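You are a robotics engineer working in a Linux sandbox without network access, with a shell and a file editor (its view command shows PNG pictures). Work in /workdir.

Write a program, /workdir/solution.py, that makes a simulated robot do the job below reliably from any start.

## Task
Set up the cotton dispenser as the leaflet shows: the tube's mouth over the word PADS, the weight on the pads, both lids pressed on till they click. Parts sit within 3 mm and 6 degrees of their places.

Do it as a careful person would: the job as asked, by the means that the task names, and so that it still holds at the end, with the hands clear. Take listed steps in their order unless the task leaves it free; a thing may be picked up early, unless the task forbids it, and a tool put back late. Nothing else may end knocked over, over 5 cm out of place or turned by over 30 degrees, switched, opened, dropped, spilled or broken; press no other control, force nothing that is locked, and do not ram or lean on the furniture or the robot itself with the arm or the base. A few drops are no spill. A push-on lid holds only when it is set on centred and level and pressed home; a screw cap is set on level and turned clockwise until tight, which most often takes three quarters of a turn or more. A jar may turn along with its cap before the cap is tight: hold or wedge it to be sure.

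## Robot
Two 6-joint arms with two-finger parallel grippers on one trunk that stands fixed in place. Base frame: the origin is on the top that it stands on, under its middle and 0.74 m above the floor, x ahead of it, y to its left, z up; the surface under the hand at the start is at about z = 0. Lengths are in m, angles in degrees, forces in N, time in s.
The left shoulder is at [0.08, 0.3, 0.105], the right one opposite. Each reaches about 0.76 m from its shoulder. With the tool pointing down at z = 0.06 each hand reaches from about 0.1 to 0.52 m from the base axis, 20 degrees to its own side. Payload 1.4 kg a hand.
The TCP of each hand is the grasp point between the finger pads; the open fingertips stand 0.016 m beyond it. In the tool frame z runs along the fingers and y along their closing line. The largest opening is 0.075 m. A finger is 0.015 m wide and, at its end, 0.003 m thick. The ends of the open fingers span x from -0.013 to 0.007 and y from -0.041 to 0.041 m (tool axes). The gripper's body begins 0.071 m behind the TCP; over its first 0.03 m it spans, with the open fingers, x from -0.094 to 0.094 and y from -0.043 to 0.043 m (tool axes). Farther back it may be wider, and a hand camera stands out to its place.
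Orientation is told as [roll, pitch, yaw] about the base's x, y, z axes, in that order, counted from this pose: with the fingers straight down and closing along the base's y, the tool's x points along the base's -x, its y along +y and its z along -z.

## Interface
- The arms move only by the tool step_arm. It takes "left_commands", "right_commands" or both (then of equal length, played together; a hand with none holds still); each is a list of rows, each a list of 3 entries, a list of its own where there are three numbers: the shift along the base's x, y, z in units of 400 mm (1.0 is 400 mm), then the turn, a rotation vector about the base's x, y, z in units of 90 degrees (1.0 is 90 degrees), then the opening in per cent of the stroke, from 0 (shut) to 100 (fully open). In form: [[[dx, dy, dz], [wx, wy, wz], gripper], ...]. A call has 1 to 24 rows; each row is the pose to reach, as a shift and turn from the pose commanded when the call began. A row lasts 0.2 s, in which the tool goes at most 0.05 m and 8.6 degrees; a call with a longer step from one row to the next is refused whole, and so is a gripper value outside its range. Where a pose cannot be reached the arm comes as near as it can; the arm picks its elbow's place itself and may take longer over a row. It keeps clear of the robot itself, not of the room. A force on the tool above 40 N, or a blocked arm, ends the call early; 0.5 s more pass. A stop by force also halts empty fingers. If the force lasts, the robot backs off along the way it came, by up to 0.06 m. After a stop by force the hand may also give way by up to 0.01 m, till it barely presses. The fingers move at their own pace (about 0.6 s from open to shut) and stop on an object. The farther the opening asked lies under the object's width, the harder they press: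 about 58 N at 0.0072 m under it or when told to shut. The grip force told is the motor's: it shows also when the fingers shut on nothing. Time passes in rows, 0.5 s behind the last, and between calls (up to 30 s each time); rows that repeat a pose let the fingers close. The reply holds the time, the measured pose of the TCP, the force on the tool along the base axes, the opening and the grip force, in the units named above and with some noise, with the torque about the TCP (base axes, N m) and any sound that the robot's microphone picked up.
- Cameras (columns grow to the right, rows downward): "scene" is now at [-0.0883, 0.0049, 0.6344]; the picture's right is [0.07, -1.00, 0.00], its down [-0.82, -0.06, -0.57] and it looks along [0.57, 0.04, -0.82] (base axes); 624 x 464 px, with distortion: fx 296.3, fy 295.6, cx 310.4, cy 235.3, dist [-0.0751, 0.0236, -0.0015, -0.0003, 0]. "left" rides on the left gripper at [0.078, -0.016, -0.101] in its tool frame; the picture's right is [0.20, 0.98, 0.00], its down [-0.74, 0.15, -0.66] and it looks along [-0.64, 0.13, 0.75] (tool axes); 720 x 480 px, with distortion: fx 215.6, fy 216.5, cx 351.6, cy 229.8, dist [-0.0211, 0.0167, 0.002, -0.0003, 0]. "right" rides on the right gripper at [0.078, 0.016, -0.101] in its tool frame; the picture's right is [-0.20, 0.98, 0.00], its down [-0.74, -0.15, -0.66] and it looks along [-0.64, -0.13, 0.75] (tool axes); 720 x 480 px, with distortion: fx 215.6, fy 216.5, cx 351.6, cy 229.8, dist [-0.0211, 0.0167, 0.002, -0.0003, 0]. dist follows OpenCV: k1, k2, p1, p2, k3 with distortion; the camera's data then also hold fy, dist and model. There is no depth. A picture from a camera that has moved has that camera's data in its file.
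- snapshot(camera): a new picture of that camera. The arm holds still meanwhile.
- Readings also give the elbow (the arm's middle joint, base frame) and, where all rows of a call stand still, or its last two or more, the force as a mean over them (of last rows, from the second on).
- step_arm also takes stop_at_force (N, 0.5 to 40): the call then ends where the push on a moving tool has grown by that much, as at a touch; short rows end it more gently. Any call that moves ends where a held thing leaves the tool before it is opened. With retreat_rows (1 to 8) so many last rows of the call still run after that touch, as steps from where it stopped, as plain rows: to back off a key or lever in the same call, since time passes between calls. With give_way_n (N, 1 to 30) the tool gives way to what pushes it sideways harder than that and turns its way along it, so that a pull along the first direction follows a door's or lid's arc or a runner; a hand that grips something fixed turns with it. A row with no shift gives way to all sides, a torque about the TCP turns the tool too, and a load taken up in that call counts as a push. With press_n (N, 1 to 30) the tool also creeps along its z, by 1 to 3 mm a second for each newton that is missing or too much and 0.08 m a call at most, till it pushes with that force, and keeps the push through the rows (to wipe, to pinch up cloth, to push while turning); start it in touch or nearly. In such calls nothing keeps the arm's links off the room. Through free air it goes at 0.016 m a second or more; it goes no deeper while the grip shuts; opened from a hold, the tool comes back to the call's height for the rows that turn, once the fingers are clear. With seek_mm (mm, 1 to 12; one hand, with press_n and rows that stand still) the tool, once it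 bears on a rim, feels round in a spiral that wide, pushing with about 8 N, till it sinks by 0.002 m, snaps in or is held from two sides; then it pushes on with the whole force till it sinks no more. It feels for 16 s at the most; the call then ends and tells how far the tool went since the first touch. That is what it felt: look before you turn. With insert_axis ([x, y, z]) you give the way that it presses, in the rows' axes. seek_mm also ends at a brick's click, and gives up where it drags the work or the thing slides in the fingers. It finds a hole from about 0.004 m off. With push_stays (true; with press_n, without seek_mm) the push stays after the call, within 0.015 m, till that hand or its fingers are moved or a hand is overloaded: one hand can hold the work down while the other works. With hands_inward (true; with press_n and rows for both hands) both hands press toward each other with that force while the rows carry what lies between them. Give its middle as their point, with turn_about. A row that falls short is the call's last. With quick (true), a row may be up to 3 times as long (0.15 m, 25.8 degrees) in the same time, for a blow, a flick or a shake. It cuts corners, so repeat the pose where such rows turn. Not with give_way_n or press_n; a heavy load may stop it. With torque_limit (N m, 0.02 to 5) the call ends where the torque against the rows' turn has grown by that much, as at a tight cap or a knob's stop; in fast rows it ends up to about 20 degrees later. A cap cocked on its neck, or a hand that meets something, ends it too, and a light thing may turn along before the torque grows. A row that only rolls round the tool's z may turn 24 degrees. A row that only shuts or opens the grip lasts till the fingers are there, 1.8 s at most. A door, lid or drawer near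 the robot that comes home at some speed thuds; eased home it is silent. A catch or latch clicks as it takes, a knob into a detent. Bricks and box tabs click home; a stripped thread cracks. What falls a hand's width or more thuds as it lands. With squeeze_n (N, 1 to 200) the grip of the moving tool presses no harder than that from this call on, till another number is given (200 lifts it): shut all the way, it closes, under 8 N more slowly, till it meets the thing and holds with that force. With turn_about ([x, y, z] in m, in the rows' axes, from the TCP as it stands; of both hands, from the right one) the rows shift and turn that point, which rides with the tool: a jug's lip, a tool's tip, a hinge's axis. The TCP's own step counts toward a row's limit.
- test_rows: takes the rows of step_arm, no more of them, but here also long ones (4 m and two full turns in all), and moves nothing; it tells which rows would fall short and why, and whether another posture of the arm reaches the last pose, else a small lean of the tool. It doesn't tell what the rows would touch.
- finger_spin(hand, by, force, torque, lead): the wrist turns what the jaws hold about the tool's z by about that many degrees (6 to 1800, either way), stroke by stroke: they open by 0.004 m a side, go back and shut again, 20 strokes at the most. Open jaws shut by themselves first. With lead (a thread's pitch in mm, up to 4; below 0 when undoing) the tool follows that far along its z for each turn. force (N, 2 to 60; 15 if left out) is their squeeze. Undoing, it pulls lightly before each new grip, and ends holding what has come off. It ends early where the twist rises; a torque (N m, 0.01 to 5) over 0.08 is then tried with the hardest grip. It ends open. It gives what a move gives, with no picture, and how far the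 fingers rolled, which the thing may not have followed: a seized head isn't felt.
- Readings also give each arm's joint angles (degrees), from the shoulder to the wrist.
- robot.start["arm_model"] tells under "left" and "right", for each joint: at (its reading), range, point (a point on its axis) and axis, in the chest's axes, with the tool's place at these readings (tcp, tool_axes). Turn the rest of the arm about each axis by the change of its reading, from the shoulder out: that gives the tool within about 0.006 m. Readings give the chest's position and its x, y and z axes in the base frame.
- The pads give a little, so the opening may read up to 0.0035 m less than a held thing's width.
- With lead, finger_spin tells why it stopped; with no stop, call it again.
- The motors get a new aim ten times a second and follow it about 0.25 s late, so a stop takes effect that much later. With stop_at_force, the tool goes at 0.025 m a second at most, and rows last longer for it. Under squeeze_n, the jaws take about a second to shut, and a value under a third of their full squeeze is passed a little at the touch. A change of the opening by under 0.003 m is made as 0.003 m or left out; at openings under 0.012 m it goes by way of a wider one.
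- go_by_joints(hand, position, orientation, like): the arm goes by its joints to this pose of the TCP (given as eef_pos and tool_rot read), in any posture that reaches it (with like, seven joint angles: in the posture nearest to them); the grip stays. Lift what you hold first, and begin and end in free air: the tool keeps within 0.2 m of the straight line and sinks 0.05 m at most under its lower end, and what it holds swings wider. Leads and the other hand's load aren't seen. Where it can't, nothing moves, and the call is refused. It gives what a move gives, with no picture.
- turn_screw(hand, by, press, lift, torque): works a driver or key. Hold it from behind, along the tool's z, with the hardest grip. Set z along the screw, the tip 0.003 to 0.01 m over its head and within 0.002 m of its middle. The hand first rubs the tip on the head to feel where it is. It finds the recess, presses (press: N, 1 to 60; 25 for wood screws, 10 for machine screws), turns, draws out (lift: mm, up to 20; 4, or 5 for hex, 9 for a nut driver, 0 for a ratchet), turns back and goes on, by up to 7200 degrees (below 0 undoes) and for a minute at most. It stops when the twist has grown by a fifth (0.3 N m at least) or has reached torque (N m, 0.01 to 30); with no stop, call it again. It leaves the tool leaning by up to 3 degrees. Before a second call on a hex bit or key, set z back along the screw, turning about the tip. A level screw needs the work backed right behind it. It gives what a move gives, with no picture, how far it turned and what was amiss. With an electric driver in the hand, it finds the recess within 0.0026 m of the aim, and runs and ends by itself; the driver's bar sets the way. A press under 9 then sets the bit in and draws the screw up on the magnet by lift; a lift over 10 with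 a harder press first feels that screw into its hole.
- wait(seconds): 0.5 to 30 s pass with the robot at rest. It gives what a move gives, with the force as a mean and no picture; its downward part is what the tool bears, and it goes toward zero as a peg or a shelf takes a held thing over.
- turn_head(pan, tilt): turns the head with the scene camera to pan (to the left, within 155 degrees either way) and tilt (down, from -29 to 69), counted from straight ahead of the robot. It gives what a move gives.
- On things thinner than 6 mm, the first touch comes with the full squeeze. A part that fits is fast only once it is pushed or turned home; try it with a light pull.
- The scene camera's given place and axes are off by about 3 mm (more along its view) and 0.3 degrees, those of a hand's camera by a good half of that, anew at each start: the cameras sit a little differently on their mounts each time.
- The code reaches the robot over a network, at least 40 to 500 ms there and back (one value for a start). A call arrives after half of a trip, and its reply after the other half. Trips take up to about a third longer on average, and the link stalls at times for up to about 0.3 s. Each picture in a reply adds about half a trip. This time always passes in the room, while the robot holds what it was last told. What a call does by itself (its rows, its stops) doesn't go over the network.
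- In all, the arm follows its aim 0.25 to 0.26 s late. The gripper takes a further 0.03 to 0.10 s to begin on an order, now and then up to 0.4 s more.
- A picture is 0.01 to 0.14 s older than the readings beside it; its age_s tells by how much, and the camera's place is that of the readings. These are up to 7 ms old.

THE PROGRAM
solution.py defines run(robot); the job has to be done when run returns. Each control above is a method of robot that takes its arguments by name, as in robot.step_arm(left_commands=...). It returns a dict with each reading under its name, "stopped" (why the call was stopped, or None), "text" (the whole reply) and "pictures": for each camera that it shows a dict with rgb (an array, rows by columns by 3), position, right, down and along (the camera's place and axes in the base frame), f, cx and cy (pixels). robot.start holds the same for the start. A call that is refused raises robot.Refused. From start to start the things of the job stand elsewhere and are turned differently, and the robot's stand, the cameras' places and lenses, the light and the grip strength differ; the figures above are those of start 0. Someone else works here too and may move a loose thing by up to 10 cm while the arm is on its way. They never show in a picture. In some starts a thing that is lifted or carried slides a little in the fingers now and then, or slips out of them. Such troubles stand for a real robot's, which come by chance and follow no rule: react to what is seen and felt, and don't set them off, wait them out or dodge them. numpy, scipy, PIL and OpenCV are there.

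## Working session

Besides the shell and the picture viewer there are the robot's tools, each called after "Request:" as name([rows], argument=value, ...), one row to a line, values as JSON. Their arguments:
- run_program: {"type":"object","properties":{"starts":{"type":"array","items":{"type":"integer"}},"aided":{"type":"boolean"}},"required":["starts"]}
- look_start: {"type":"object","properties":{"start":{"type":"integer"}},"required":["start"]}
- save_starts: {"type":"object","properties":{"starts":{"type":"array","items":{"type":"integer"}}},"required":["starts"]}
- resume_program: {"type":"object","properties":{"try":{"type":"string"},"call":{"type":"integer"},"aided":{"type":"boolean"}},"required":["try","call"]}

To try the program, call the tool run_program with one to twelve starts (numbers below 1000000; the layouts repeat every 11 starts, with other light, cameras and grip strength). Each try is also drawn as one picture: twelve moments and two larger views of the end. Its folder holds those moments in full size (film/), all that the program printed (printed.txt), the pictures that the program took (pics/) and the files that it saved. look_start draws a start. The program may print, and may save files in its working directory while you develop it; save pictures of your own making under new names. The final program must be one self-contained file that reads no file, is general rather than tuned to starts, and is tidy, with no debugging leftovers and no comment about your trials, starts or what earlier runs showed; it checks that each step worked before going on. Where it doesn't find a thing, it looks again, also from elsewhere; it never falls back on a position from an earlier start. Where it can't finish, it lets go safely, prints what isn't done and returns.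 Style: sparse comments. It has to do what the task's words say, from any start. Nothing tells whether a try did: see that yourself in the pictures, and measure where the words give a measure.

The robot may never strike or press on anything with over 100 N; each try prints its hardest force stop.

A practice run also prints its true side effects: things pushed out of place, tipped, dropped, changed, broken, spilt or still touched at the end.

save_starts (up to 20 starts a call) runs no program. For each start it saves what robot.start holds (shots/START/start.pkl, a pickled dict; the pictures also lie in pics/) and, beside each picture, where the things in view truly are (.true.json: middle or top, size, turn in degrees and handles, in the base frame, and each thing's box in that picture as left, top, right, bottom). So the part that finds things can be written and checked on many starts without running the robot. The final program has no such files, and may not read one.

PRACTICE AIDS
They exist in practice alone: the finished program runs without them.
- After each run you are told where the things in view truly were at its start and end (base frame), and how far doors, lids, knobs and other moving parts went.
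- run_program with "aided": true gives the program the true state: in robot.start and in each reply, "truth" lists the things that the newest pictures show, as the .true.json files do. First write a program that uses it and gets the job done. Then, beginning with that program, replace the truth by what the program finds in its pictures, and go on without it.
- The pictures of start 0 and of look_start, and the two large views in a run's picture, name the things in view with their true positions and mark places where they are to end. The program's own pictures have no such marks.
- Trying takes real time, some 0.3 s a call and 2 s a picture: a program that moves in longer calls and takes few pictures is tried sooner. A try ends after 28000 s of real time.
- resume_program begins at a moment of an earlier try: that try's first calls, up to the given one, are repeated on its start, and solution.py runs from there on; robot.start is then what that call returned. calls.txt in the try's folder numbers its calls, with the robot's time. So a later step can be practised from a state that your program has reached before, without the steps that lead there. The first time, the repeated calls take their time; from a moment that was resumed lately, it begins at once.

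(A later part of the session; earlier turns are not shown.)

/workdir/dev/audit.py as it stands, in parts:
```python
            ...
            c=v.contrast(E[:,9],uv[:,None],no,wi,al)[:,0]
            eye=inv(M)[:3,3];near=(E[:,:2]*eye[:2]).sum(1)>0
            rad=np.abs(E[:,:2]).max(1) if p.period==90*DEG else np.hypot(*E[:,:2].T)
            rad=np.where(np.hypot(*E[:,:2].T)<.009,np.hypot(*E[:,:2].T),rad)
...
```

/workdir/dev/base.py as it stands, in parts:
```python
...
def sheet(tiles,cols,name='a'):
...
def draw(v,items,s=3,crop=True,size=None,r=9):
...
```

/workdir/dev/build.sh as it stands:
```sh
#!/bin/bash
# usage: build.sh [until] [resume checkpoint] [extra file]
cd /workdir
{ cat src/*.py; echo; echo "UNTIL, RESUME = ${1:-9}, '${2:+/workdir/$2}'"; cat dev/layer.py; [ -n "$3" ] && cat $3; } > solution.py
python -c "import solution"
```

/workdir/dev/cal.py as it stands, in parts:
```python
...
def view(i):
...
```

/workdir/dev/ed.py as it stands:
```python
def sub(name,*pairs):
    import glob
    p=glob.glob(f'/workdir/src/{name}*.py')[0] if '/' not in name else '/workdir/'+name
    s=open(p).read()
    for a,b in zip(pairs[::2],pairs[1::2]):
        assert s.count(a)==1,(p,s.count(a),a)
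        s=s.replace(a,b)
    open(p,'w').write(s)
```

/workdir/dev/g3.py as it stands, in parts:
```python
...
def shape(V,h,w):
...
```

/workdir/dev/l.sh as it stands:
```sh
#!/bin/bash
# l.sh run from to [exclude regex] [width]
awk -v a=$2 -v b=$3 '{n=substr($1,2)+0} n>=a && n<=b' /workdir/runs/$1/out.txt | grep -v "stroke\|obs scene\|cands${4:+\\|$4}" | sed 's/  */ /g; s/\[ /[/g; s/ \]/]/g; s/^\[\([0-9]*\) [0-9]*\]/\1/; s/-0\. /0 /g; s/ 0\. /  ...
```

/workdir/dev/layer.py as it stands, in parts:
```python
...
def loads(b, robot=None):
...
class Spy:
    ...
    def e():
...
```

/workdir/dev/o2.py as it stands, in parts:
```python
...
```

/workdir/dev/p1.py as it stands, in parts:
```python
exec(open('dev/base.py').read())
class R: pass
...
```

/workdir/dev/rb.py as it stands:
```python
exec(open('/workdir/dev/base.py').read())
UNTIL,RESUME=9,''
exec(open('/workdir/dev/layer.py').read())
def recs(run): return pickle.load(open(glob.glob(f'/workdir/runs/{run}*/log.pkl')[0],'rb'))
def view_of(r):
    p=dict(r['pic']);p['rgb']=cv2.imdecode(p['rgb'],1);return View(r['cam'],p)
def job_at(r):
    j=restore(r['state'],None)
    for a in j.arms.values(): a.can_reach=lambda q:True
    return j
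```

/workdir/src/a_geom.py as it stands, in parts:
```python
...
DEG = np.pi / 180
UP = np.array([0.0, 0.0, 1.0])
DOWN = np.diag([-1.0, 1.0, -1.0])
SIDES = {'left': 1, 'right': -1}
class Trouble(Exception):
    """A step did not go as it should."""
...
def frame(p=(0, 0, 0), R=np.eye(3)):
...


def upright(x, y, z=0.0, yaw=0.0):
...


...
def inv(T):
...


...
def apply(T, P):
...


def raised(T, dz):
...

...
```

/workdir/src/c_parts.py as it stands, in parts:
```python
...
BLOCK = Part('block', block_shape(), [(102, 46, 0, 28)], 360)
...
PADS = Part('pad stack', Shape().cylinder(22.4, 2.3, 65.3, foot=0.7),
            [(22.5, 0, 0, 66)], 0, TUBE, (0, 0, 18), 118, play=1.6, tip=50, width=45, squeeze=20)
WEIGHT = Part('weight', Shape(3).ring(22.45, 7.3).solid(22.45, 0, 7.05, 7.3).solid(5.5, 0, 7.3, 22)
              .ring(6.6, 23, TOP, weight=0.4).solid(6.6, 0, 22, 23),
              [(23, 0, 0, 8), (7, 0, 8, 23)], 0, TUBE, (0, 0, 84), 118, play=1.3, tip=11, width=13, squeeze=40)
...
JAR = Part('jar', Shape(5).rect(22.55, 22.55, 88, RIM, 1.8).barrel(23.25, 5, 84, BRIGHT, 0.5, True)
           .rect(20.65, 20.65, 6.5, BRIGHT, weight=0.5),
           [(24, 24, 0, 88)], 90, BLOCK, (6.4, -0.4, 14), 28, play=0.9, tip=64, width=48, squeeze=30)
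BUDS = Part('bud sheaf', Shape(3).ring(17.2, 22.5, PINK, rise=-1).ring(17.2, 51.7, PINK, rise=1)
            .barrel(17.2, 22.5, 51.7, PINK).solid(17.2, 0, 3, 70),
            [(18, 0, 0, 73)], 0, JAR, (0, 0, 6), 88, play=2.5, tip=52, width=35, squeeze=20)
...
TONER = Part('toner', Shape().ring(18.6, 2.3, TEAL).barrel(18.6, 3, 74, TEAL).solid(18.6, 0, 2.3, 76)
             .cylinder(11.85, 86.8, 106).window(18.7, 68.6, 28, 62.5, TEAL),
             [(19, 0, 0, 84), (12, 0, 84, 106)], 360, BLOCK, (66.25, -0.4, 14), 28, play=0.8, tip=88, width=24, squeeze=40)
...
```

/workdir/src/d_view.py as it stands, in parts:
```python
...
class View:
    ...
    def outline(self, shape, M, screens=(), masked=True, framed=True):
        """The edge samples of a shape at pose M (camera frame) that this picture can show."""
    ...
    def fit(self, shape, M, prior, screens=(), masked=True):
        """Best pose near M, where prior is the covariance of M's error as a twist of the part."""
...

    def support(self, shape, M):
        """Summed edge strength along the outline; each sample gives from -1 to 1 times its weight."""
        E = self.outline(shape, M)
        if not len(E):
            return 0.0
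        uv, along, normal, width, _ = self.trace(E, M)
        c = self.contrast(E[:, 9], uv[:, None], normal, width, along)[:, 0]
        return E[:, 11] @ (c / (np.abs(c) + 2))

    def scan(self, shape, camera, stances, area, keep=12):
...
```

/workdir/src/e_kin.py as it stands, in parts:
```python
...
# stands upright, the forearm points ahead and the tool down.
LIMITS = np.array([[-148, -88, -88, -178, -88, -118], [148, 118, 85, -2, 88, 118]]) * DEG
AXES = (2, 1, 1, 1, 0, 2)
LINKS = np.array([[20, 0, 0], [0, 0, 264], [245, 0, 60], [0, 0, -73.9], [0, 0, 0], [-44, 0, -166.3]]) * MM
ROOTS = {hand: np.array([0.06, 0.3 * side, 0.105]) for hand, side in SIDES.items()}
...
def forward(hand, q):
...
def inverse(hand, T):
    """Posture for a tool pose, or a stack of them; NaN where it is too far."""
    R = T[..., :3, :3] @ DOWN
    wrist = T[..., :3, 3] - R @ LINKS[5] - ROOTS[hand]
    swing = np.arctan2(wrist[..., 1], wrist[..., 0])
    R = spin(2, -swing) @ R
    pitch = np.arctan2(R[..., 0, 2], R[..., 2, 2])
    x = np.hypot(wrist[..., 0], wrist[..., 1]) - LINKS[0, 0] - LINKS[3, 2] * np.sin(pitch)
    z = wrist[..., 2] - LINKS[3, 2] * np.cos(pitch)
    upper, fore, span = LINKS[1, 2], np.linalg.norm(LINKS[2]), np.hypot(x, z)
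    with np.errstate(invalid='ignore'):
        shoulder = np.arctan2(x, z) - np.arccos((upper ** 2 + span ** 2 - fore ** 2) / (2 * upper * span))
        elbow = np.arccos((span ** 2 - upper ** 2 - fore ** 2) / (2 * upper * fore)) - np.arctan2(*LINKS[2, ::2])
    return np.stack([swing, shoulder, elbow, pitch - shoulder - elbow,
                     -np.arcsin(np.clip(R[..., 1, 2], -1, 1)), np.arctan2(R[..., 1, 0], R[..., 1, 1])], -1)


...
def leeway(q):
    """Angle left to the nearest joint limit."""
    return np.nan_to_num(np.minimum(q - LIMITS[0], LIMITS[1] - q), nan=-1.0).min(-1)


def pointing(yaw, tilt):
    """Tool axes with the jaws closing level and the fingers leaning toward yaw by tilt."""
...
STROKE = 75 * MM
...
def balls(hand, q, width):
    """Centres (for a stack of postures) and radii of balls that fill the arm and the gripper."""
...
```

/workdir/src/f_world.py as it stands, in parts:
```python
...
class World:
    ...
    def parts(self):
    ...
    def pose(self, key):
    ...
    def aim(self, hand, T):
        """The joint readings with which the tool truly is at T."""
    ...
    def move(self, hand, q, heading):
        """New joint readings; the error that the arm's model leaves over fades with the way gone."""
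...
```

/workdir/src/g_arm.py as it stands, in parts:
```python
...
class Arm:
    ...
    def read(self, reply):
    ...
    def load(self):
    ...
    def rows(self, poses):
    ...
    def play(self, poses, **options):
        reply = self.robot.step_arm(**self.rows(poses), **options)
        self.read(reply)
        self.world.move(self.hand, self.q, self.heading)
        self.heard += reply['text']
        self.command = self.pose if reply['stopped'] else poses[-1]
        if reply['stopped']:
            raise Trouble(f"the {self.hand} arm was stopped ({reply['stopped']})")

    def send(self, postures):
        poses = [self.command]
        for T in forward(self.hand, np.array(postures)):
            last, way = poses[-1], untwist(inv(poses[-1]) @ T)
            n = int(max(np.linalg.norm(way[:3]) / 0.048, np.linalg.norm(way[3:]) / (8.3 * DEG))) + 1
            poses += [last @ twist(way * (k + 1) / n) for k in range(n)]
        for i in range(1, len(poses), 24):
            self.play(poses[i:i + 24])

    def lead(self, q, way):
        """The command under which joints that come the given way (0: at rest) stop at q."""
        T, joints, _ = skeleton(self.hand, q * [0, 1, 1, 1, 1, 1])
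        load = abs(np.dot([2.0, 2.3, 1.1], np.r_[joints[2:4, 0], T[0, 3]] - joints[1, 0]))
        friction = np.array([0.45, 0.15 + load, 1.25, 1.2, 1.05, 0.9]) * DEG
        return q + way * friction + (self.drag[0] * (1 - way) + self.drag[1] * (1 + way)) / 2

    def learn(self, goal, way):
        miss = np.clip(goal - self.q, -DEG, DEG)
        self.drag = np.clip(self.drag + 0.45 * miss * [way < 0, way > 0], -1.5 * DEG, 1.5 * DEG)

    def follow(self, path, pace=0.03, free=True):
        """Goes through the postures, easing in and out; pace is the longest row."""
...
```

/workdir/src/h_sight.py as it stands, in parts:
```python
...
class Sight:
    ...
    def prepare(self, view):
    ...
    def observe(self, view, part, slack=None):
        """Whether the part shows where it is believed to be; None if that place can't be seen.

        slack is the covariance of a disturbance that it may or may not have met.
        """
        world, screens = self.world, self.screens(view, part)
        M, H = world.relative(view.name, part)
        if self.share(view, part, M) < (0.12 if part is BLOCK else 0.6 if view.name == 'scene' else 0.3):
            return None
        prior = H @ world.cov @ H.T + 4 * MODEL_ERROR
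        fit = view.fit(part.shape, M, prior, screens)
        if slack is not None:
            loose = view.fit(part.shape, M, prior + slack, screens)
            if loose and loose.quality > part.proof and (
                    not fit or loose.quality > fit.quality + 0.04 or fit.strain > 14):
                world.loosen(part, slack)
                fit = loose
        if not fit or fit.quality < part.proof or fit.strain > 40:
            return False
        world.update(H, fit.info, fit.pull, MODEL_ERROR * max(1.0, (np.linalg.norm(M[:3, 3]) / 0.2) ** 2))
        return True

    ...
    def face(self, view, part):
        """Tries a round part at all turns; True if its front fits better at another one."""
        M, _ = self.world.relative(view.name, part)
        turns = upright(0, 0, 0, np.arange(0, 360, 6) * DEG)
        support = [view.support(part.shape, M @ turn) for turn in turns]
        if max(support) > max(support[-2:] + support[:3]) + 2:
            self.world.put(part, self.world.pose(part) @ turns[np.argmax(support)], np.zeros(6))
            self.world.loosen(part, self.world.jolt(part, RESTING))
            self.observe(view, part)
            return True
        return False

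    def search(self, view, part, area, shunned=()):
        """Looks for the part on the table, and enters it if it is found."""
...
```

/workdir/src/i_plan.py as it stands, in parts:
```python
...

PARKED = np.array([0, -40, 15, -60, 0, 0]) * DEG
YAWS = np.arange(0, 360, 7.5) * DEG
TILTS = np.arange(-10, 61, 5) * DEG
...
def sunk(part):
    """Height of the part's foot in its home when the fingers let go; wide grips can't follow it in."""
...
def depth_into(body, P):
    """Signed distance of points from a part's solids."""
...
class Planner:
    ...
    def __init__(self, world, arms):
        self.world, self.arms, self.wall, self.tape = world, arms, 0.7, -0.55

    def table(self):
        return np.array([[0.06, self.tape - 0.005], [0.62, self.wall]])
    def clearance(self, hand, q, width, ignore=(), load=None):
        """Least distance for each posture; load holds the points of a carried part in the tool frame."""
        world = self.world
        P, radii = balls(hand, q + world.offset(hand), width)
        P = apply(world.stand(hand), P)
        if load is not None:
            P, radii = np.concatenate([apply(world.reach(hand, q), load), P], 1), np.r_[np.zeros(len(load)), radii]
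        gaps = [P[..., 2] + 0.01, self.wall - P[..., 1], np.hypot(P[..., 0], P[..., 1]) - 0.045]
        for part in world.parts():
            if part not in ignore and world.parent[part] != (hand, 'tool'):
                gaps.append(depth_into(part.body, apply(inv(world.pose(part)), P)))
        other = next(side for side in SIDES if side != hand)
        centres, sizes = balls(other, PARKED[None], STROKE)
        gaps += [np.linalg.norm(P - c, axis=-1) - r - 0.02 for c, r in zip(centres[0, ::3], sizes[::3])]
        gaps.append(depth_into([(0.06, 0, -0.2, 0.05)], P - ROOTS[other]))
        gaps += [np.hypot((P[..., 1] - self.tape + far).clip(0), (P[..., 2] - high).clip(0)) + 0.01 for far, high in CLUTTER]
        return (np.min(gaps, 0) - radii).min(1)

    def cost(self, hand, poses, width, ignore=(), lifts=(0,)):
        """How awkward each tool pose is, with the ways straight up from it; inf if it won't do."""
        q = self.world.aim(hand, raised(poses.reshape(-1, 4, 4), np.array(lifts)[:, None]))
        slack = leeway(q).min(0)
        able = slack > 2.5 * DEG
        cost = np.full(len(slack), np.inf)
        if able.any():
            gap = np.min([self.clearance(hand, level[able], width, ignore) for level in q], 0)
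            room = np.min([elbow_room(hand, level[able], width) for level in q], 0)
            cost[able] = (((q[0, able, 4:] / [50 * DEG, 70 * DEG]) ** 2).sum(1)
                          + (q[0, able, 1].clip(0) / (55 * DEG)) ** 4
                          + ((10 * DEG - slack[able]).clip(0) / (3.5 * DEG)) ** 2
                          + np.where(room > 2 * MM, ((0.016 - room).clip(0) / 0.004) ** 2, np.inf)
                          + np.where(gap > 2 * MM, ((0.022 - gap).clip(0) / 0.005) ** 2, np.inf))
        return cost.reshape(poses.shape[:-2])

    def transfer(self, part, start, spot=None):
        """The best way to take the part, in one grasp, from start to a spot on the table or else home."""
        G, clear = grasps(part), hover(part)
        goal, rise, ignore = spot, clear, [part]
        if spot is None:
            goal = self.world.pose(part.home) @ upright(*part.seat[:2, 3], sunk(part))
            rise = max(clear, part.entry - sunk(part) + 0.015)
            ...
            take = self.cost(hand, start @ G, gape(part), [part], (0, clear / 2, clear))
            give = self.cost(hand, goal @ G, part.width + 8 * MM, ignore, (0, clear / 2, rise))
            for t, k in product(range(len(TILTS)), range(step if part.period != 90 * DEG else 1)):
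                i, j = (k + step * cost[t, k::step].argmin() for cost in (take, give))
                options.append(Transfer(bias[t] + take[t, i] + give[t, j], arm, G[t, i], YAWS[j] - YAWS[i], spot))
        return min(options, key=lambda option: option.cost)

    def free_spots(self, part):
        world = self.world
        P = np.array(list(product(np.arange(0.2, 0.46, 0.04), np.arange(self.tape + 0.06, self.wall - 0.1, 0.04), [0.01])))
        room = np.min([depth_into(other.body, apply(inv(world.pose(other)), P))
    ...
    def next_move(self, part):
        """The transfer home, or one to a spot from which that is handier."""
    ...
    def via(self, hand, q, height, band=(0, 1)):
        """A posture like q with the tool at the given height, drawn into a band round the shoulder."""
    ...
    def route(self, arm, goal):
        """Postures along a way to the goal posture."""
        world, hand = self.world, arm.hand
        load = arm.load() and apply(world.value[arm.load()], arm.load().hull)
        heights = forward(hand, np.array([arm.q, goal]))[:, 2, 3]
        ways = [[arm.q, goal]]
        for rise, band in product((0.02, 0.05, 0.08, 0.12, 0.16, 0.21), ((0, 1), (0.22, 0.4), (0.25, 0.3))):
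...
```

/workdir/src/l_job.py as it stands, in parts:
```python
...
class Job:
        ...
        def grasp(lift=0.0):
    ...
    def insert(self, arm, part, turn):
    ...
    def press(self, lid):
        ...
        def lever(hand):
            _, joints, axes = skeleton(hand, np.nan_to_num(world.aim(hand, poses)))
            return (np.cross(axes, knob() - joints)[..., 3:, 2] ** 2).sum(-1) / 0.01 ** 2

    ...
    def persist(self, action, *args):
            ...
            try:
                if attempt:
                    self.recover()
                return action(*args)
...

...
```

View /workdir/v/a.png

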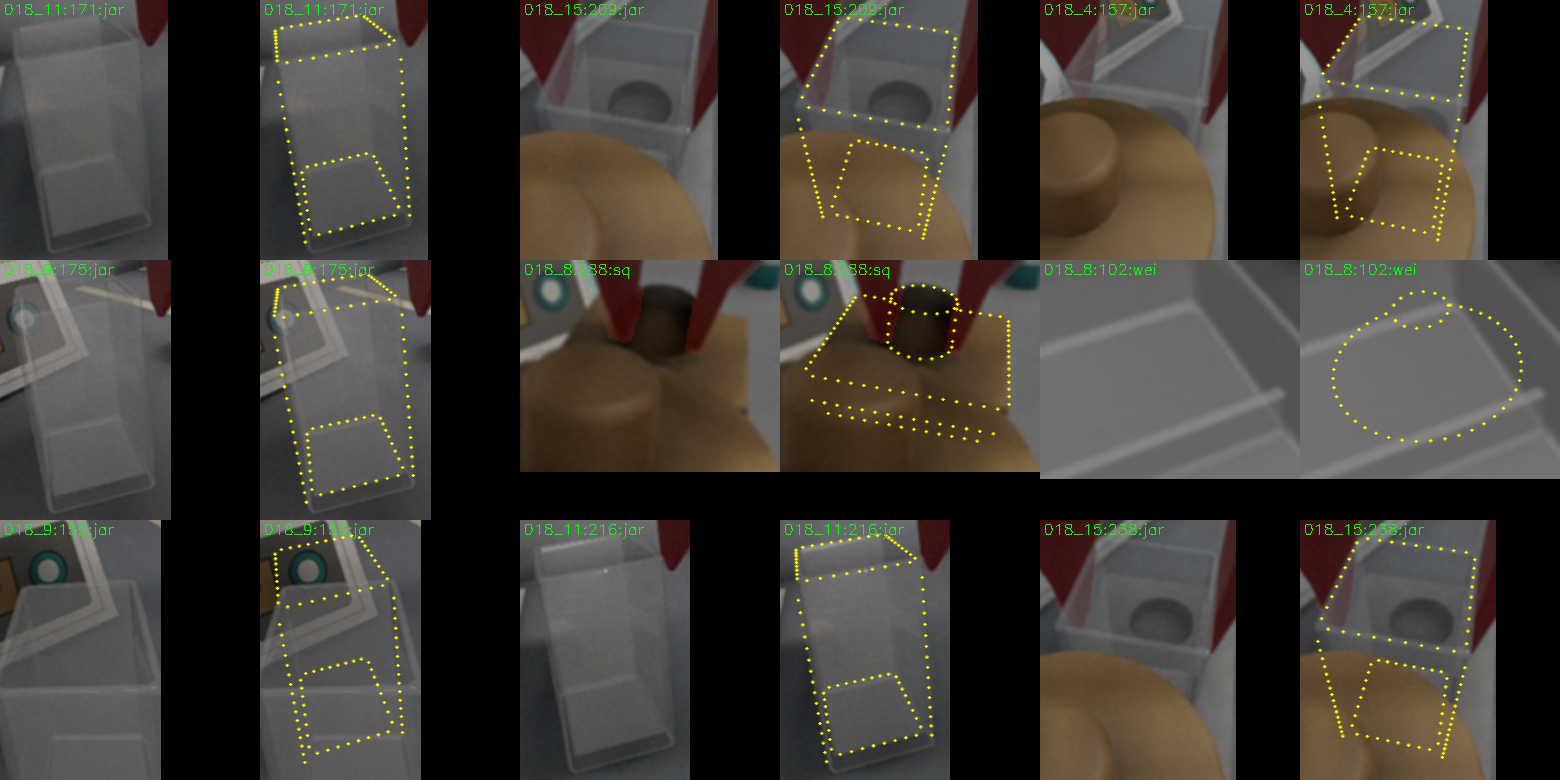

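```bash
cd /workdir && cat > dev/x1.py <<'E'
def run(robot):
    global PARKED
    PARKED = np.array([0, -38, -8, -50, 0, 0]) * DEG
    job = Job(robot); rng = np.random.default_rng(0)
    for hand, arm in job.arms.items():
        arm.follow([job.planner.via(hand, arm.q, arm.pose[2, 3] + dz) for dz in (0.02, 0.04, 0.06, 0.08)] + [PARKED])
        print(hand, arm.q / DEG, arm.pose[:3, 3])
    robot.snapshot(camera='scene')
    out = []
    for hand, arm in job.arms.items():
        mid = inverse(hand, frame((0.36, SIDES[hand] * 0.2, 0.2), pointing(-SIDES[hand] * 0.3, 0.5)))
        arm.follow([mid]); n = 0
        while n < 350:
            p = np.array([rng.uniform(.1, .5), -SIDES[hand] * rng.uniform(0, .36), rng.uniform(.03, .26)])
            d = p - ROOTS[hand]
            q = inverse(hand, frame(p, pointing(np.arctan2(d[1], d[0]) + rng.uniform(-1.5, 1.5), rng.uniform(0, .9))))
            if leeway(q) < 3 * DEG: continue
            n += 1
            out.append((hand, q, robot.test_rows(**arm.rows(forward(hand, np.linspace(mid, q, 6)[1:])))['text']))
        if hand == 'left':
            def show(tag, r): print(tag, r['time_s'], r['left_eef_pos'], r['left_tool_rot'], [l for l in r['text'].split('\n') if not l.startswith(('time_s', 'left_', 'right_', 'chest', 'head'))])
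            hold = [[[0, 0, 0], [0, 0, 0], 100]] * 2
            show('hold', robot.step_arm(left_commands=hold)); print('cmd', arm.command[:3, 3].round(4).tolist())
            for k in range(2):
                T = forward(hand, mid); e = Rotation.from_matrix(T[:3, :3] @ DOWN).as_euler('xyz', degrees=True)
                show('off', robot.step_arm(left_commands=[[[0, 0.05, 0.05 - k * 0.1], [0.05, 0, 0], 100]] * 2))
                print('goal', T[:3, 3], e)
                show('go', robot.go_by_joints(hand=hand, position=T[:3, 3].tolist(), orientation=e.tolist()))
                arm.command = T; arm.play([T]); print(arm.pose[:3, 3].round(4).tolist())
                for s in (1, -1):
                    g = mid + s * 5 * DEG * np.array([1, -1, 1, -1, 1, 1]); arm.follow([g], free=False); print('miss', (arm.q - g) / DEG)
        arm.follow([PARKED])
    pickle.dump(out, open('other.pkl', 'wb'))
E
dev/build.sh 9 "" dev/x1.py
```

```text
(no output)
```

Request:
run_program(starts=[9], aided=true)

```text
start 9: the program ran to its end; ended at 132 s after 718 calls; force stops 0; side effects: none; picture: runs/019_start9/film.png
truly, at the start (base frame, m): dispenser block middle [0.39, 0.106, 0.014], turned -81.0 degrees; pad tube middle [0.458, 0.313, 0.059], turned -52.0 degrees; cotton pad stack middle [0.269, 0.415, 0.033], turned -114.0 degrees; steel weight middle [0.206, 0.197, 0.012], turned -128.0 degrees; square bud jar middle [0.424, -0.131, 0.044], turned -115.0 degrees; cotton bud sheaf middle [0.198, -0.226, 0.037], turned -75.0 degrees; toner bottle middle [0.448, -0.254, 0.053], turned -84.0 degrees; round bamboo lid middle [0.162, 0.31, 0.014], turned -76.0 degrees; square bamboo lid middle [0.255, -0.121, 0.014], turned -101.0 degrees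; wipe drawer middle [0.445, -0.372, 0.015], turned -89.0 degrees; wipe drawer middle [0.29, -0.37, 0.015], turned -92.0 degrees; wipe drawer middle [0.285, -0.46, 0.015], turned -88.0 degrees; green unit frame middle [0.388, -0.555, 0.059], turned -90.0 degrees; dispenser leaflet middle [0.594, 0.025, 0.133], turned -88.0 degrees; drawer unit leaflet middle [0.599, -0.645, 0.133], turned -90.0 degrees
truly, at the end (base frame, m): dispenser block middle [0.39, 0.106, 0.014], turned -81.0 degrees; pad tube middle [0.458, 0.313, 0.059], turned -52.0 degrees; cotton pad stack middle [0.269, 0.415, 0.033], turned -114.0 degrees; steel weight middle [0.206, 0.197, 0.012], turned -128.0 degrees; square bud jar middle [0.424, -0.131, 0.044], turned -115.0 degrees; cotton bud sheaf middle [0.198, -0.226, 0.037], turned -75.0 degrees; toner bottle middle [0.448, -0.254, 0.053], turned -84.0 degrees; round bamboo lid middle [0.162, 0.31, 0.014], turned -76.0 degrees; square bamboo lid middle [0.255, -0.121, 0.014], turned -101.0 degrees
left [  1.01 -38.36  -7.1  -49.84   0.39  -0.06] [0.29 0.31 0.51]
right [  0.1  -37.89  -8.01 -49.38  -1.07   0.65] [ 0.29 -0.3   0.51]
hold 59.6 [0.3609, 0.1988, 0.2008] [-0.2, -29.0, -16.9] ["left joints allow a turn about the tool's z of: [120.0, -120.0]"]
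cmd [0.3608, 0.1997, 0.2008]
off 60.6 [0.36, 0.2125, 0.2199] [3.1, -28.6, -18.7] ["left joints allow a turn about the tool's z of: [120.0, -120.0]"]
goal [0.36 0.2  0.2 ] [ -0.   -28.65 -17.19]
go 61.5 [0.3571, 0.2084, 0.2004] [1.9, -27.0, -18.0] []
[0.3606, 0.2065, 0.2015]
miss [ 0.15  0.44 -0.36  0.1  -0.42 -0.44]
miss [0.22 0.17 0.14 0.14 0.13 0.06]
off 67.9 [0.3459, 0.1779, 0.1777] [0.0, -20.9, -29.0] ["left joints allow a turn about the tool's z of: [110.0, -130.0]"]
goal [0.36 0.2  0.2 ] [ -0.   -28.65 -17.19]
go 68.8 [0.357, 0.1965, 0.1999] [-0.1, -27.4, -19.5] []
[0.3577, 0.1962, 0.2]
miss [-0.16  0.56 -0.29  0.06 -0.05 -0.01]
miss [ 0.09  0.46 -0.31  0.3   0.18  0.18]
```

```bash
cd /workdir && cat > dev/q4.py <<'E'
exec(open('dev/base.py').read())
import re
from collections import Counter
D=pickle.load(open('runs/019_start9/other.pkl','rb'))
print(Counter(re.sub(r'[\d.]+','N',t.split(';')[0])[-60:] for h,q,t in D).most_common(6))
PK=np.array([0,-38,-8,-50,0,0])*DEG;X=[]
for h,q,t in D:
    o='left' if h=='right' else 'right'
    P,r=balls(h,q[None],STROKE);C,s=balls(o,PK[None],STROKE)
    d=np.linalg.norm(P[0][:,None]-C[0],axis=2)-r[:,None]-s
    i,k=np.unravel_index(d.argmin(),d.shape)
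    foot=P[0]-ROOTS[o]*[1,1,0]
    b=np.minimum(np.linalg.norm(np.maximum(np.abs(foot)-[0,0,.12],0),axis=1)-.065,np.linalg.norm(np.maximum(np.abs(foot)-[.007,.085,.043],0),axis=1)-.042)-r
    X.append((d.min(),b.min(),'row 5: the arm would meet the other' in t,'other arm' in t,i,k,b.argmin()))
X=np.array(X);m=X[:,:2].min(1)
print(len(X),X[:,2].sum(),X[:,3].sum())
print((X[X[:,3]>0][np.argsort(-m[X[:,3]>0])[:10]]*[1e3,1e3,1,1,1,1,1]).round().astype(int).tolist())
print((X[X[:,3]==0][np.argsort(m[X[:,3]==0])[:10]]*[1e3,1e3,1,1,1,1,1]).round().astype(int).tolist())
old=PARKED
for h,q in (('left',[-75,48,-50,-29,-1,-1]),('right',[70,52,-57,-38,8,4])):
  for pk in (old,PK):
    P,r=balls(h,np.array([q])*DEG,STROKE);C,s=balls('left' if h=='right' else 'right',pk[None],STROKE);d=np.linalg.norm(P[0][:,None]-C[0],axis=2)-r[:,None]-s;print(d.min(),np.unravel_index(d.argmin(),d.shape),len(r))
E
python dev/q4.py; ls runs/019_start9/pics
```

```text
[('every row is in reach', 679), ('d fall short: row N (row N: the arm would meet the other arm', 16), ("all short: row N (row N: the arm would meet the robot's body", 5)]
700 16.0 16.0
[[10, -9, 1, 1, 20, 55, 15], [19, -10, 1, 1, 30, 55, 30], [-12, -13, 1, 1, 24, 54, 2], [-11, -15, 1, 1, 12, 55, 12], [-6, -20, 1, 1, 28, 55, 21], [-5, -21, 1, 1, 21, 55, 18], [3, -23, 1, 1, 3, 55, 1], [-9, -26, 1, 1, 17, 55, 15], [-14, -33, 1, 1, 27, 55, 8], [-7, -35, 1, 1, 26, 55, 25]]
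[[-12, -39, 0, 0, 31, 55, 18], [10, -33, 0, 0, 31, 55, 13], [3, -28, 0, 0, 27, 55, 27], [30, -23, 0, 0, 44, 55, 44], [60, -10, 0, 0, 31, 55, 13], [44, -6, 0, 0, 31, 55, 12], [9, -5, 0, 0, 31, 55, 31], [22, -4, 0, 0, 31, 55, 30], [53, -3, 0, 0, 24, 55, 44], [11, -3, 0, 0, 31, 55, 13]]
0.049389199792248636 (np.int64(42), np.int64(44)) 56
0.06838899871641645 (np.int64(10), np.int64(55)) 56
0.026257099780541537 (np.int64(40), np.int64(44)) 56
0.08884799835906744 (np.int64(46), np.int64(44)) 56
000_left.json
000_left.png
000_right.json
000_right.png
000_scene.json
000_scene.png
004_scene.json
004_scene.png
```

View /workdir/runs/019_start9/pics/004_scene.png

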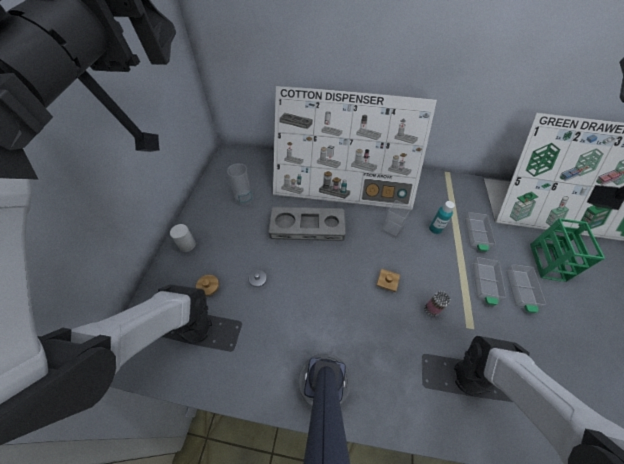

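```bash
cd /workdir && grep -h "true in block" runs/018_start*/out.txt | awk '{print}' | grep " 42\. *\]" | sed 's/  */ /g' | cut -c1-130; python - <<'E'
exec(open('dev/rb.py').read())
R=recs('018_start6');r=[r for r in R if r['kind']=='pic' and r['cam']=='scene'][-1];j=job_at(r)
p=j.planner.next_move(BUDS);print(p.cost,p.arm.hand,p.turn/DEG,p.spot is None,np.degrees(np.arccos(-p.grasp[2,2])))
for h in (.039,.103): print(j.world.aim(p.arm.hand,j.world.pose(JAR)@upright(0,0,h,p.turn)@p.grasp)/DEG)
E
grep -h "faces another" -B4 runs/018_start5/out.txt runs/018_start12/out.txt | grep "obs.*toner" | sed 's/  */ /g' | cut -c1-140
```

```text
[303 607] == true in block [ 8.9 1.5 42. ] yaw -0.0 est in home [ 0. 0. 6. 0. 0. -30.99]
[346 674] == true in block [ 7.7 -1.2 42. ] yaw -0.0 est in home [ 0. 0. 6. 0. 0. -7.44]
[265 502] == true in block [ 7.3 -0.1 42. ] yaw -0.0 est in home [ 0. 0. 6. -0. -0. -120.21]
[281 512] == true in block [ 6.7 -0.6 42. ] yaw 0.0 est in home [ -0.6 -0.11 5.59 -0.16 -0.18 -21.39]
[270 563] == true in block [ 7.1 1.8 42. ] yaw -0.0 est in home [0. 0. 6. 0. 0. 0.37]
[379 690] == true in block [ 7.1 1.2 42. ] yaw -0.0 est in home [ 0. 0. 6. 0. 0. -7.57]
[283 563] == true in block [ 7.2 -1.1 42. ] yaw -0.0 est in home [ -0.43 0.82 5.21 -0.09 -0.16 -21.38]
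[266 506] == true in block [ 6.2 -1.4 42. ] yaw 0.0 est in home [ -0.32 0.42 5.11 -0.14 -0.27 -37.51]
0.8293890667771532 right 345.0 True 29.999999999999993
[ 48.78  34.65 -29.23 -38.06  12.43  14.56]
[ 48.71  43.82 -60.51 -15.94  12.46  14.62]
[334 658] obs right toner True q0.68 s0 n110 q0.69 s0 n111 d [-0.1 0.2 0.2 0. -0. -0.1] err [-1.1 3.6 -0.1] 1.1
[334 658] obs right toner True q0.61 s0 n122 d [-0. 0.1 -0. 0. 0. 2.3] err [-1.1 3.7 -0.1] 63.3
[341 702] obs right toner True q0.60 s1 n109 q0.61 s0 n109 d [ 0.2 0.5 0. -0. -0.1 0.6] err [-1.7 2.5 -0.1] 63.9
[341 702] obs right toner True q0.64 s0 n114 d [-0. 0.1 -0.1 -0. 0. -1.4] err [-1.7 2.5 -0.1] 32.5
[314 586] obs right toner True q0.63 s4 n107 q0.63 s1 n107 d [-2.5 -0.7 -0.1 -0.3 0.1 1.9] err [ 4. -3.1 -0.1] -79.5
[314 586] obs right toner True q0.68 s0 n120 d [-0.1 -0.1 0.1 -0.1 -0. -0.5] err [ 3.9 -3.1 -0.1] -2.0
```

```bash
cd /workdir && dev/l.sh 018_start10 294 303 "bow\|follow" 140; dev/l.sh 018_start14 264 270 "bow\|follow" 140; python dev/o2.py 330 6 018_10:300:jar 018_10:303:jar 018_14:270:jar
```

```text
294 lower rest [0.8 0.15 -0.44 0.02 -0.06 0.27]
295 obs left block True q0.47 s2 n83 q0.59 s3 n75 d [1.1 -2.7 -1. 0.1 -0.1 -0.] err [-0.6 -1.5 0.2] 0.1
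295 obs left jar None d [0. 0 0. 0 0. 0.] err [-1.5 -1.9 0.] 0.1
295 obs left bud sheaf True q0.52 s0 n31 q0.53 s0 n32 d [0.1 0 0 0 -0.1 0.] err [-1.9 -0.2 0.1] 0.0
299 trim [0.37 -2.66 0 0.13 0.03 -0.26] -> [-0.23 -0.09 -0.29 0.67 0.08 0.9]
300 obs left block True q0.55 s1 n77 q0.55 s1 n77 d [0.2 0.2 -0.4 0 -0.1 0.] err [-0.7 -1.5 0.2] 0.1
300 obs left jar None d [0. 0 0. 0 0. 0.] err [-1.5 -1.9 0.] 1.1
300 obs left bud sheaf True q0.46 s0 n32 q0.47 s0 n32 d [0. 0 0 0. 0 0.] err [-1.4 0.3 0.8] 0.0
300 trim [-0.12 0.32 0 0.72 0.01 0.96] -> [-0.12 0.32 0 0.72 0.01 0.96]
301 grip (0.043000000000000003,) width 42.5 0.0
303 obs left block True q0.65 s1 n80 q0.64 s1 n80 d [-0.7 0.2 -0.5 0.1 0.1 -0.] err [-0.8 -1.5 0.2] 0.1
303 obs left jar True q0.59 s5 n46 d [0.2 0.6 1.1 -0.2 0 -0.3] err [-1.5 -1.5 0.3] 0.8
303 obs left bud sheaf False q0.19 s1 n38 d [0. 0 0. 0 0. 0.] err [-2.5 1.5 0.8] -0.0
303 == true in block [8.9 1.5 42.] yaw -0.0 est in home [0. 0 6. 0 0. -30.99]
303 == step square lid real 809s
264 trim [1.05 1.06 0 0.14 -0.33 -0.11] -> [-0.04 0.65 -0.59 -0.08 -0.01 1.17]
265 obs left block True q0.51 s1 n77 q0.46 s2 n70 d [-0.1 -0.1 0.1 -0.1 0 -0.1] err [-4.1 8. -0.] -0.5
265 obs left jar None d [0. 0 0. 0 0. 0.] err [-4.5 7. 0.] -2.1
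265 obs left bud sheaf True q0.54 s0 n27 q0.54 s0 n27 d [0. 0 0 0 0 -0.] err [-2.8 5.8 -1.7] -0.0
266 trim [-0.78 1.08 0 -0.02 0.18 1.13] -> [0.3 0.23 -0.04 -0.29 -0.14 -0.29]
267 obs left block True q0.54 s3 n91 q0.37 s1 n81 d [-0.3 -0.4 0.1 0 0 -0.1] err [-4.1 8. -0.] -0.5
267 obs left jar None d [0. 0 0. 0 0. 0.] err [-4.5 7. 0.] -2.1
267 obs left bud sheaf True q0.61 s0 n29 q0.63 s0 n29 d [0 0 0 0.1 0 0.] err [-2.6 5.2 -1.7] -0.0
267 trim [0.23 -0.61 0 -0.39 -0.17 -0.38] -> [0.23 -0.61 0 -0.39 -0.17 -0.38]
268 grip (0.043000000000000003,) width 42.7 0.1
270 obs left block True q0.51 s1 n77 q0.70 s0 n63 d [1.6 -0.4 0 0 0 -0.] err [-2.6 7.6 -0.] -0.5
270 obs left jar True q0.66 s8 n45 d [-0.4 -0.8 -0.7 0 -0.3 0.5] err [-4.1 5.7 -0.] -1.6
270 obs left bud sheaf False q0.29 s0 n34 d [0. 0 0. 0 0. 0.] err [-6.1 7.7 0.5] -0.0
270 == true in block [7.1 1.8 42.] yaw -0.0 est in home [0. 0 6. 0 0. 0.37]
270 == step square lid real 733s
```

View /workdir/v/a.png

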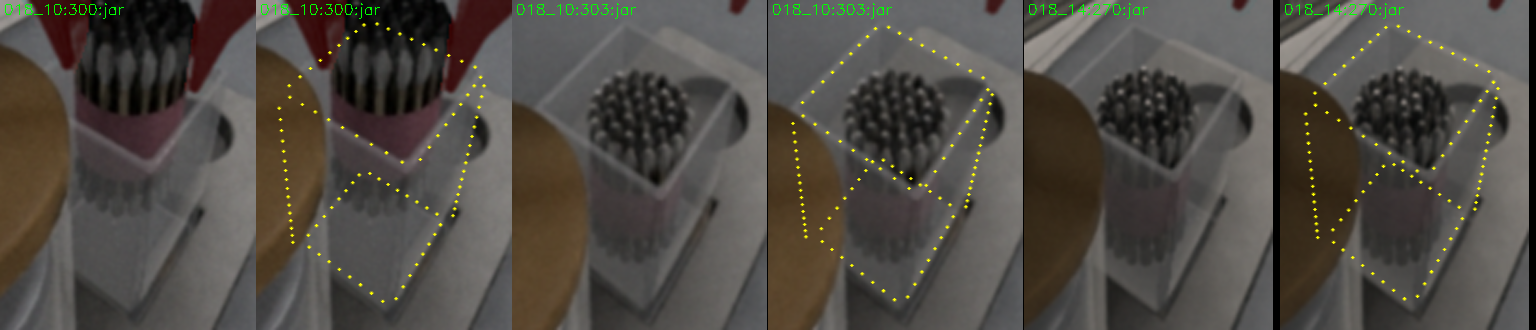

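```bash
cd /workdir && python - <<'E'
import sys; sys.path.insert(0,'dev')
from ed import sub
sub('e_',"[-148, -88, -88, -178","[-148, -88, -70, -178",
'''"""Posture for a tool pose, or a stack of them; NaN where it is too far."""''','''"""Posture for a tool pose, or a stack of them; the elbow is past its limit where it is too far."""''',
"""    with np.errstate(invalid='ignore'):
        shoulder = np.arctan2(x, z) - np.arccos((upper ** 2 + span ** 2 - fore ** 2) / (2 * upper * span))
        elbow = np.arccos((span ** 2 - upper ** 2 - fore ** 2) / (2 * upper * fore)) - np.arctan2(*LINKS[2, ::2])
""","""    bend = np.arccos(np.clip((span ** 2 - upper ** 2 - fore ** 2) / (2 * upper * fore), -1, 1))
    shoulder = np.arctan2(x, z) - np.arctan2(fore * np.sin(bend), upper + fore * np.cos(bend))
    elbow = bend - np.arctan2(*LINKS[2, ::2])
""","np.nan_to_num(np.minimum(q - LIMITS[0], LIMITS[1] - q), nan=-1.0).min(-1)","np.minimum(q - LIMITS[0], LIMITS[1] - q).min(-1)")
sub('l_',"np.nan_to_num(world.aim(hand, poses))","world.aim(hand, poses)")
sub('g_',"""        self.command = self.pose if reply['stopped'] else poses[-1]
        if reply['stopped']:
            raise Trouble(f"the {self.hand} arm was stopped ({reply['stopped']})")
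""","""        if reply['stopped']:
            self.command = self.pose
            raise Trouble(f"the {self.hand} arm was stopped ({reply['stopped']})")
        if 'out of reach' in reply['text']:
            self.reset()
            raise Trouble(f'the {self.hand} arm fell short')
        self.command = poses[-1]

    def reset(self):
        \"\"\"Rows count from the commanded pose, so it is set anew once it is no longer known.\"\"\"
        for T in (self.pose, self.command):
            with suppress(self.robot.Refused):
                turn = Rotation.from_matrix(T[:3, :3] @ DOWN).as_euler('xyz', degrees=True)
                self.read(self.robot.go_by_joints(hand=self.hand, position=T[:3, 3].tolist(), orientation=turn.tolist()))
                self.command = T
                return self.world.move(self.hand, self.q, self.heading)
""","""    def learn(self, goal, way):
""","""    def learn(self, goal, way):
        if np.abs(goal - self.q).max() > 3.5 * DEG:
            raise Trouble(f'something holds the {self.hand} arm back')
""")
sub('i_',"PARKED = np.array([0, -40, 15, -60, 0, 0]) * DEG","PARKED = np.array([0, -38, -8, -50, 0, 0]) * DEG",
"- r - 0.02 for c, r in zip(centres[0, ::3], sizes[::3])]","- r - 0.04 for c, r in zip(centres[0, :-2:3], sizes[:-2:3])]",
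"[(0.06, 0, -0.2, 0.05)]","[(0.062, 0, -0.2, 0.07), (0.045, 0.12, -0.2, -0.03)]",
"able = slack > 2.5 * DEG","able = (slack > 2.5 * DEG) & (q[..., 2].min(0) > -60 * DEG)",
"""                          + ((10 * DEG - slack""","""                          + ((q[:, able, 2].min(0) + 40 * DEG).clip(None, 0) / (10 * DEG)) ** 2
                          + ((10 * DEG - slack""",
'''    def transfer(self, part, start, spot=None):
''','''    def blindness(self, hand, poses, point, ignore):
        """A cost for each tool pose from which other parts stand in the camera's view of the point."""
        world = self.world
        eyes = (poses @ world.told[hand])[..., :3, 3]
        share = np.linspace(0.3, 0.7, 5).reshape(-1, *[1] * (eyes.ndim - 1))
        P = eyes + share[..., None] * (point - eyes)
        free = [(depth_into(part.body, apply(inv(world.pose(part)), P)) / share).min(0)
                for part in world.parts() if part not in ignore]
        return ((0.06 - np.min(free, 0, initial=1)).clip(0) / 0.02) ** 2

    def transfer(self, part, start, spot=None):
''',"""(0, clear / 2, rise))
""","""(0, clear / 2, rise))
            take += self.blindness(hand, start @ G, apply(start, UP * part.height / 2), [part, BLOCK])
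            if spot is None:
                entry = raised(goal, part.entry - sunk(part))
                give += self.blindness(hand, entry @ G, entry[:3, 3], [part, part.home, BLOCK, PADS, WEIGHT, BUDS])
            if part is TONER:
                take += (((G @ self.world.told[hand])[..., 1, 3] - 0.02).clip(0) / 0.025) ** 2
            take += self.whim * self.dice.random(len(TILTS))[:, None] + self.whim * self.dice.random()
""","""        self.world, self.arms, self.wall, self.tape = world, arms, 0.7, -0.55
""","""        self.world, self.arms, self.wall, self.tape = world, arms, 0.7, -0.55
        self.whim, self.dice = 0.0, np.random.default_rng(0)  # so that a failed grasp isn't tried for ever
""","""        world, hand = self.world, arm.hand
        load =""","""        world, hand = self.world, arm.hand
        if leeway(goal) < 0:
            raise Trouble(f'the goal is beyond the reach of the {hand} arm')
        load =""")
sub('l_',"""                if attempt:
""","""                self.planner.whim = 1.5 * max(attempt - 1, 0)
                if attempt:
""")
sub('d_','''    def support(self, shape, M):
        """Summed edge strength along the outline; each sample gives from -1 to 1 times its weight."""''','''    def support(self, shape, M, par=0.0):
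        """Summed edge strength along the outline; each sample scores from -1 to 1, less par."""''',"E[:, 11] @ (c / (np.abs(c) + 2))\n","E[:, 11] @ (c / (np.abs(c) + 2) - par)\n")
sub('h_',"view.support(part.shape, M @ turn) for","view.support(part.shape, M @ turn, 0.4) for",
"""        if self.share(view, part, M) < (0.12 if part is BLOCK else 0.6 if view.name == 'scene' else 0.3):
            return None
""","""        share, fixed = self.share(view, part, M), part is BLOCK or isinstance(world.parent[part], Part)
        if share < (0.12 if fixed else 0.6 if view.name == 'scene' else 0.3):
            return None
""","        if slack is not None:\n","        if slack is not None and not (fixed and fit and fit.quality > 0.4):\n")
E
sed -i "s/rad=np.abs(E\[:,:2\]).max(1) if p.period==90\*DEG else/rad=np.where((np.abs(E[:,0])>.1)|(np.abs(E[:,1])>.045),.1,np.digitize(E[:,0],[-.03,.04])*.001) if p is BLOCK else np.abs(E[:,:2]).max(1) if p.period==90*DEG else/; s/near=(E\[:,:2\]\*eye\[:2\]).sum(1)>0/near=(E[:,6:8]*(eye[:2]-E[:,:2])).sum(1)>0 if p is BLOCK else (E[:,:2]*eye[:2]).sum(1)>0/" dev/audit.py
sed -i "s/^from collections/JAR.shape.rect(23.3,23.3,0.5,RIM,1.5,.01).rect(23.7,23.7,0.2,STEP,weight=.01)\nfrom collections/" dev/audit.py; python dev/audit.py 018_start1 block,jar
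```

```text
block 286 [0.4  0.6  0.74 0.85]
jar 131 [0.35 0.47 0.58 0.7 ]
block      r  0.0 z  28.0 far  k0 n 1889 trust 0.93 off mm [-0.91 -0.48 -0.07] c [-9.   7.7 21. ]
block      r  0.0 z  28.0 near k0 n  440 trust 0.97 off mm [-0.4  -0.04  0.11] c [-7.9 19.4 32.6]
block      r  1.0 z  28.0 far  k0 n 3064 trust 0.89 off mm [-0.49 -0.27 -0.03] c [-4.8 10.7 28.9]
block      r  1.0 z  28.0 near k0 n 1899 trust 0.99 off mm [-0.21 -0.13 -0.03] c [19.5 31.9 52.5]
block      r  2.0 z  28.0 far  k0 n 1638 trust 1.00 off mm [-0.31 -0.19 -0.06] c [10.2 17.6 34.2]
block      r  2.0 z  28.0 near k0 n 2168 trust 1.00 off mm [-0.03  0.08  0.22] c [15.3 28.7 52.7]
block      r100.0 z   0.4 near k6 n 6373 trust 0.95 off mm [-0.27  0.02  0.17] c [ 2.4  8.2 27.5]
block      r100.0 z   6.1 far  k0 n 1820 trust 0.94 off mm [-0.92 -0.1   0.03] c [-13.6  13.5  32.5]
block      r100.0 z  22.3 far  k0 n 4707 trust 0.88 off mm [-0.23 -0.05  0.05] c [-9.   9.6 17.1]
block      r100.0 z  28.0 far  k6 n 8789 trust 0.95 off mm [-0.05  0.03  0.12] c [ 4.  11.  19.6]
block      r100.0 z  28.0 near k0 n 5313 trust 1.00 off mm [-0.08 -0.05 -0.02] c [13.7 23.6 47.2]
block      r100.0 z  28.0 near k6 n  339 trust 0.99 off mm [-0.03  0.06  0.16] c [10.1 30.4 40.8]
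jar        r 20.6 z   6.5 far  k0 n 1118 trust 0.84 off mm [-0.3  -0.05  0.13] c [1.5 4.5 8.8]
jar        r 20.6 z   6.5 near k0 n 1047 trust 0.87 off mm [-0.21  0.01  0.35] c [1.5 5.  8.8]
jar        r 22.6 z  88.0 far  k4 n 1451 trust 0.77 off mm [-0.11 -0.    0.11] c [0.  4.2 8.6]
jar        r 22.6 z  88.0 near k4 n 1712 trust 0.89 off mm [-0.06  0.    0.07] c [ 2.6  6.7 10.8]
jar        r 23.2 z  -1.0      k0 n 3666 trust 0.81 off mm [-0.41 -0.05  0.2 ] c [-1.9  5.7 14.5]
jar        r 23.3 z   0.5 far  k4 n 1236 trust 0.32 off mm [-0.61  0.04  0.54] c [0.  0.  2.8]
jar        r 23.3 z   0.5 near k4 n 1154 trust 0.36 off mm [-0.87 -0.44 -0.12] c [0.  0.  3.7]
jar        r 23.7 z   0.2 far  k6 n 1238 trust 0.80 off mm [-0.8   0.34  0.81] c [0.5 2.8 9. ]
jar        r 23.7 z   0.2 near k6 n 1153 trust 0.87 off mm [-0.65 -0.26  0.39] c [ 0.9  4.5 14.9]
```

```bash
cd /workdir && python - <<'E'
import sys; sys.path.insert(0,'dev')
from ed import sub
sub('c_',"0.45 if shape.solids else 0.33","0.45 if shape.solids else 0.27")
sub('h_',"score > part.proof - 0.05 and","score > max(part.proof - 0.05, 0.3) and")
E
grep -B3 "search.* weight" runs/018_start8/out.txt | grep "cands\|search.* weight" | sed 's/  */ /g' | cut -c1-110 | head -20; for s in 4 5 6 7 8 9 10 11 12 13 14 15; do echo -n "$s: "; grep -m1 "== step tube" runs/018_start$s/out.txt | cut -c1-9 | tr '\n' ' '; grep "^\[3 .*search scene" runs/018_start$s/out.txt | grep -v leaflet | python -c "
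import sys,re
for l in sys.stdin:
    m=re.search(r'scene (.*) (True|False) \S+ ?(?:err\S* \[(.*)\])?',l)
    if m[2]=='False' or (m[3] and max(abs(float(x)) for x in m[3].split())>15): print(m[1],m[2],end='; ')
print()"; done; python - <<'E'
exec(open('dev/rb.py').read())
R=recs('018_start8');T=[]
for r in R:
    if r['kind']=='pic' and r['n']<135 and len(T)<6:
        t=loads(r['truth'])[WEIGHT];j=job_at(r);v=j.sight.prepare(view_of(r));M=inv(j.world.pose(r['cam']))@upright(*t['centre'][:2])
        if len(v.outline(WEIGHT.shape,M))>25 and (r['cam']=='left' or r['n']==3):
            T.append(draw(v,[(WEIGHT.shape,M)],size=220,r=0));cv2.putText(T[-1],str(r['n']),(3,14),0,.5,(0,255,0))
sheet(T,6)
E
```

```text
[3 11] cands [(0.43, 480, -99), (0.41, 393, -320), (0.36, 257, 283), (0.32, 580, -300)]
[3 11] search scene weight True 1.7s err [ 104.8 -594.5 -0.5] 0.0
[18 71] search left weight True 0.4s err [ 149.4 -689.4 -0.5] 0.0
[24 88] cands [(0.37, 492, -381), (0.33, 338, -486), (0.32, 455, -461), (0.32, 335, -488)]
[24 88] search left weight False 0.3s err [ 149.1 -688.7 -0.5] 0.0
[27 96] cands [(0.45, 336, -374), (0.43, 493, -392), (0.43, 334, -379), (0.39, 491, -374)]
[27 96] search left weight True 0.4s err [ 242.3 -697.4 -0.5] 0.0
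[41 122] cands [(0.6, 491, -376), (0.58, 441, -377), (0.45, 541, -467), (0.42, 403, -323)]
[41 122] search scene weight True 0.5s err [ 236.6 -659.1 -0.5] 0.0
[102 225] cands [(0.35, 550, -469), (0.34, 592, -448), (0.3, 594, -386), (0.3, 595, -386)]
[102 225] search right weight False 0.5s err [ 236.2 -659.5 -0.5] 0.0
[107 232] cands [(0.38, 405, -320), (0.36, 261, 282), (0.32, 283, -312), (0.31, 584, -300)]
[107 232] search scene weight False 0.3s 
[110 238] cands [(0.27, 544, -303), (0.27, 347, -315), (0.24, 332, -230), (0.23, 546, -302)]
[110 238] search right weight False 0.7s 
[115 250] cands [(0.3, 509, -293), (0.28, 490, -293), (0.27, 320, -308), (0.27, 238, -318)]
[115 250] search left weight False 0.7s 
[118 255] cands [(0.36, 540, -308), (0.31, 249, -312), (0.3, 447, -307), (0.29, 369, -309)]
[118 255] search left weight False 1.0s 
[121 259] cands [(0.42, 577, -312), (0.41, 376, -309), (0.39, 435, -359), (0.38, 490, -391)]
4: [17 61] = 
5: [31 105]  jar False; 
6: [37 130]  jar False; 
7: [23 74] = weight False; 
8: [40 122]  jar False; weight True; 
9: [20 75] = tube False; jar True; 
10: [58 177]  bud sheaf False; tube False; jar False; weight False; 
11: [17 63] = 
12: [23 74] = weight False; 
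13: [31 104]  jar False; 
14: [43 130]  bud sheaf False; jar False; 
15: [17 61] = 
```

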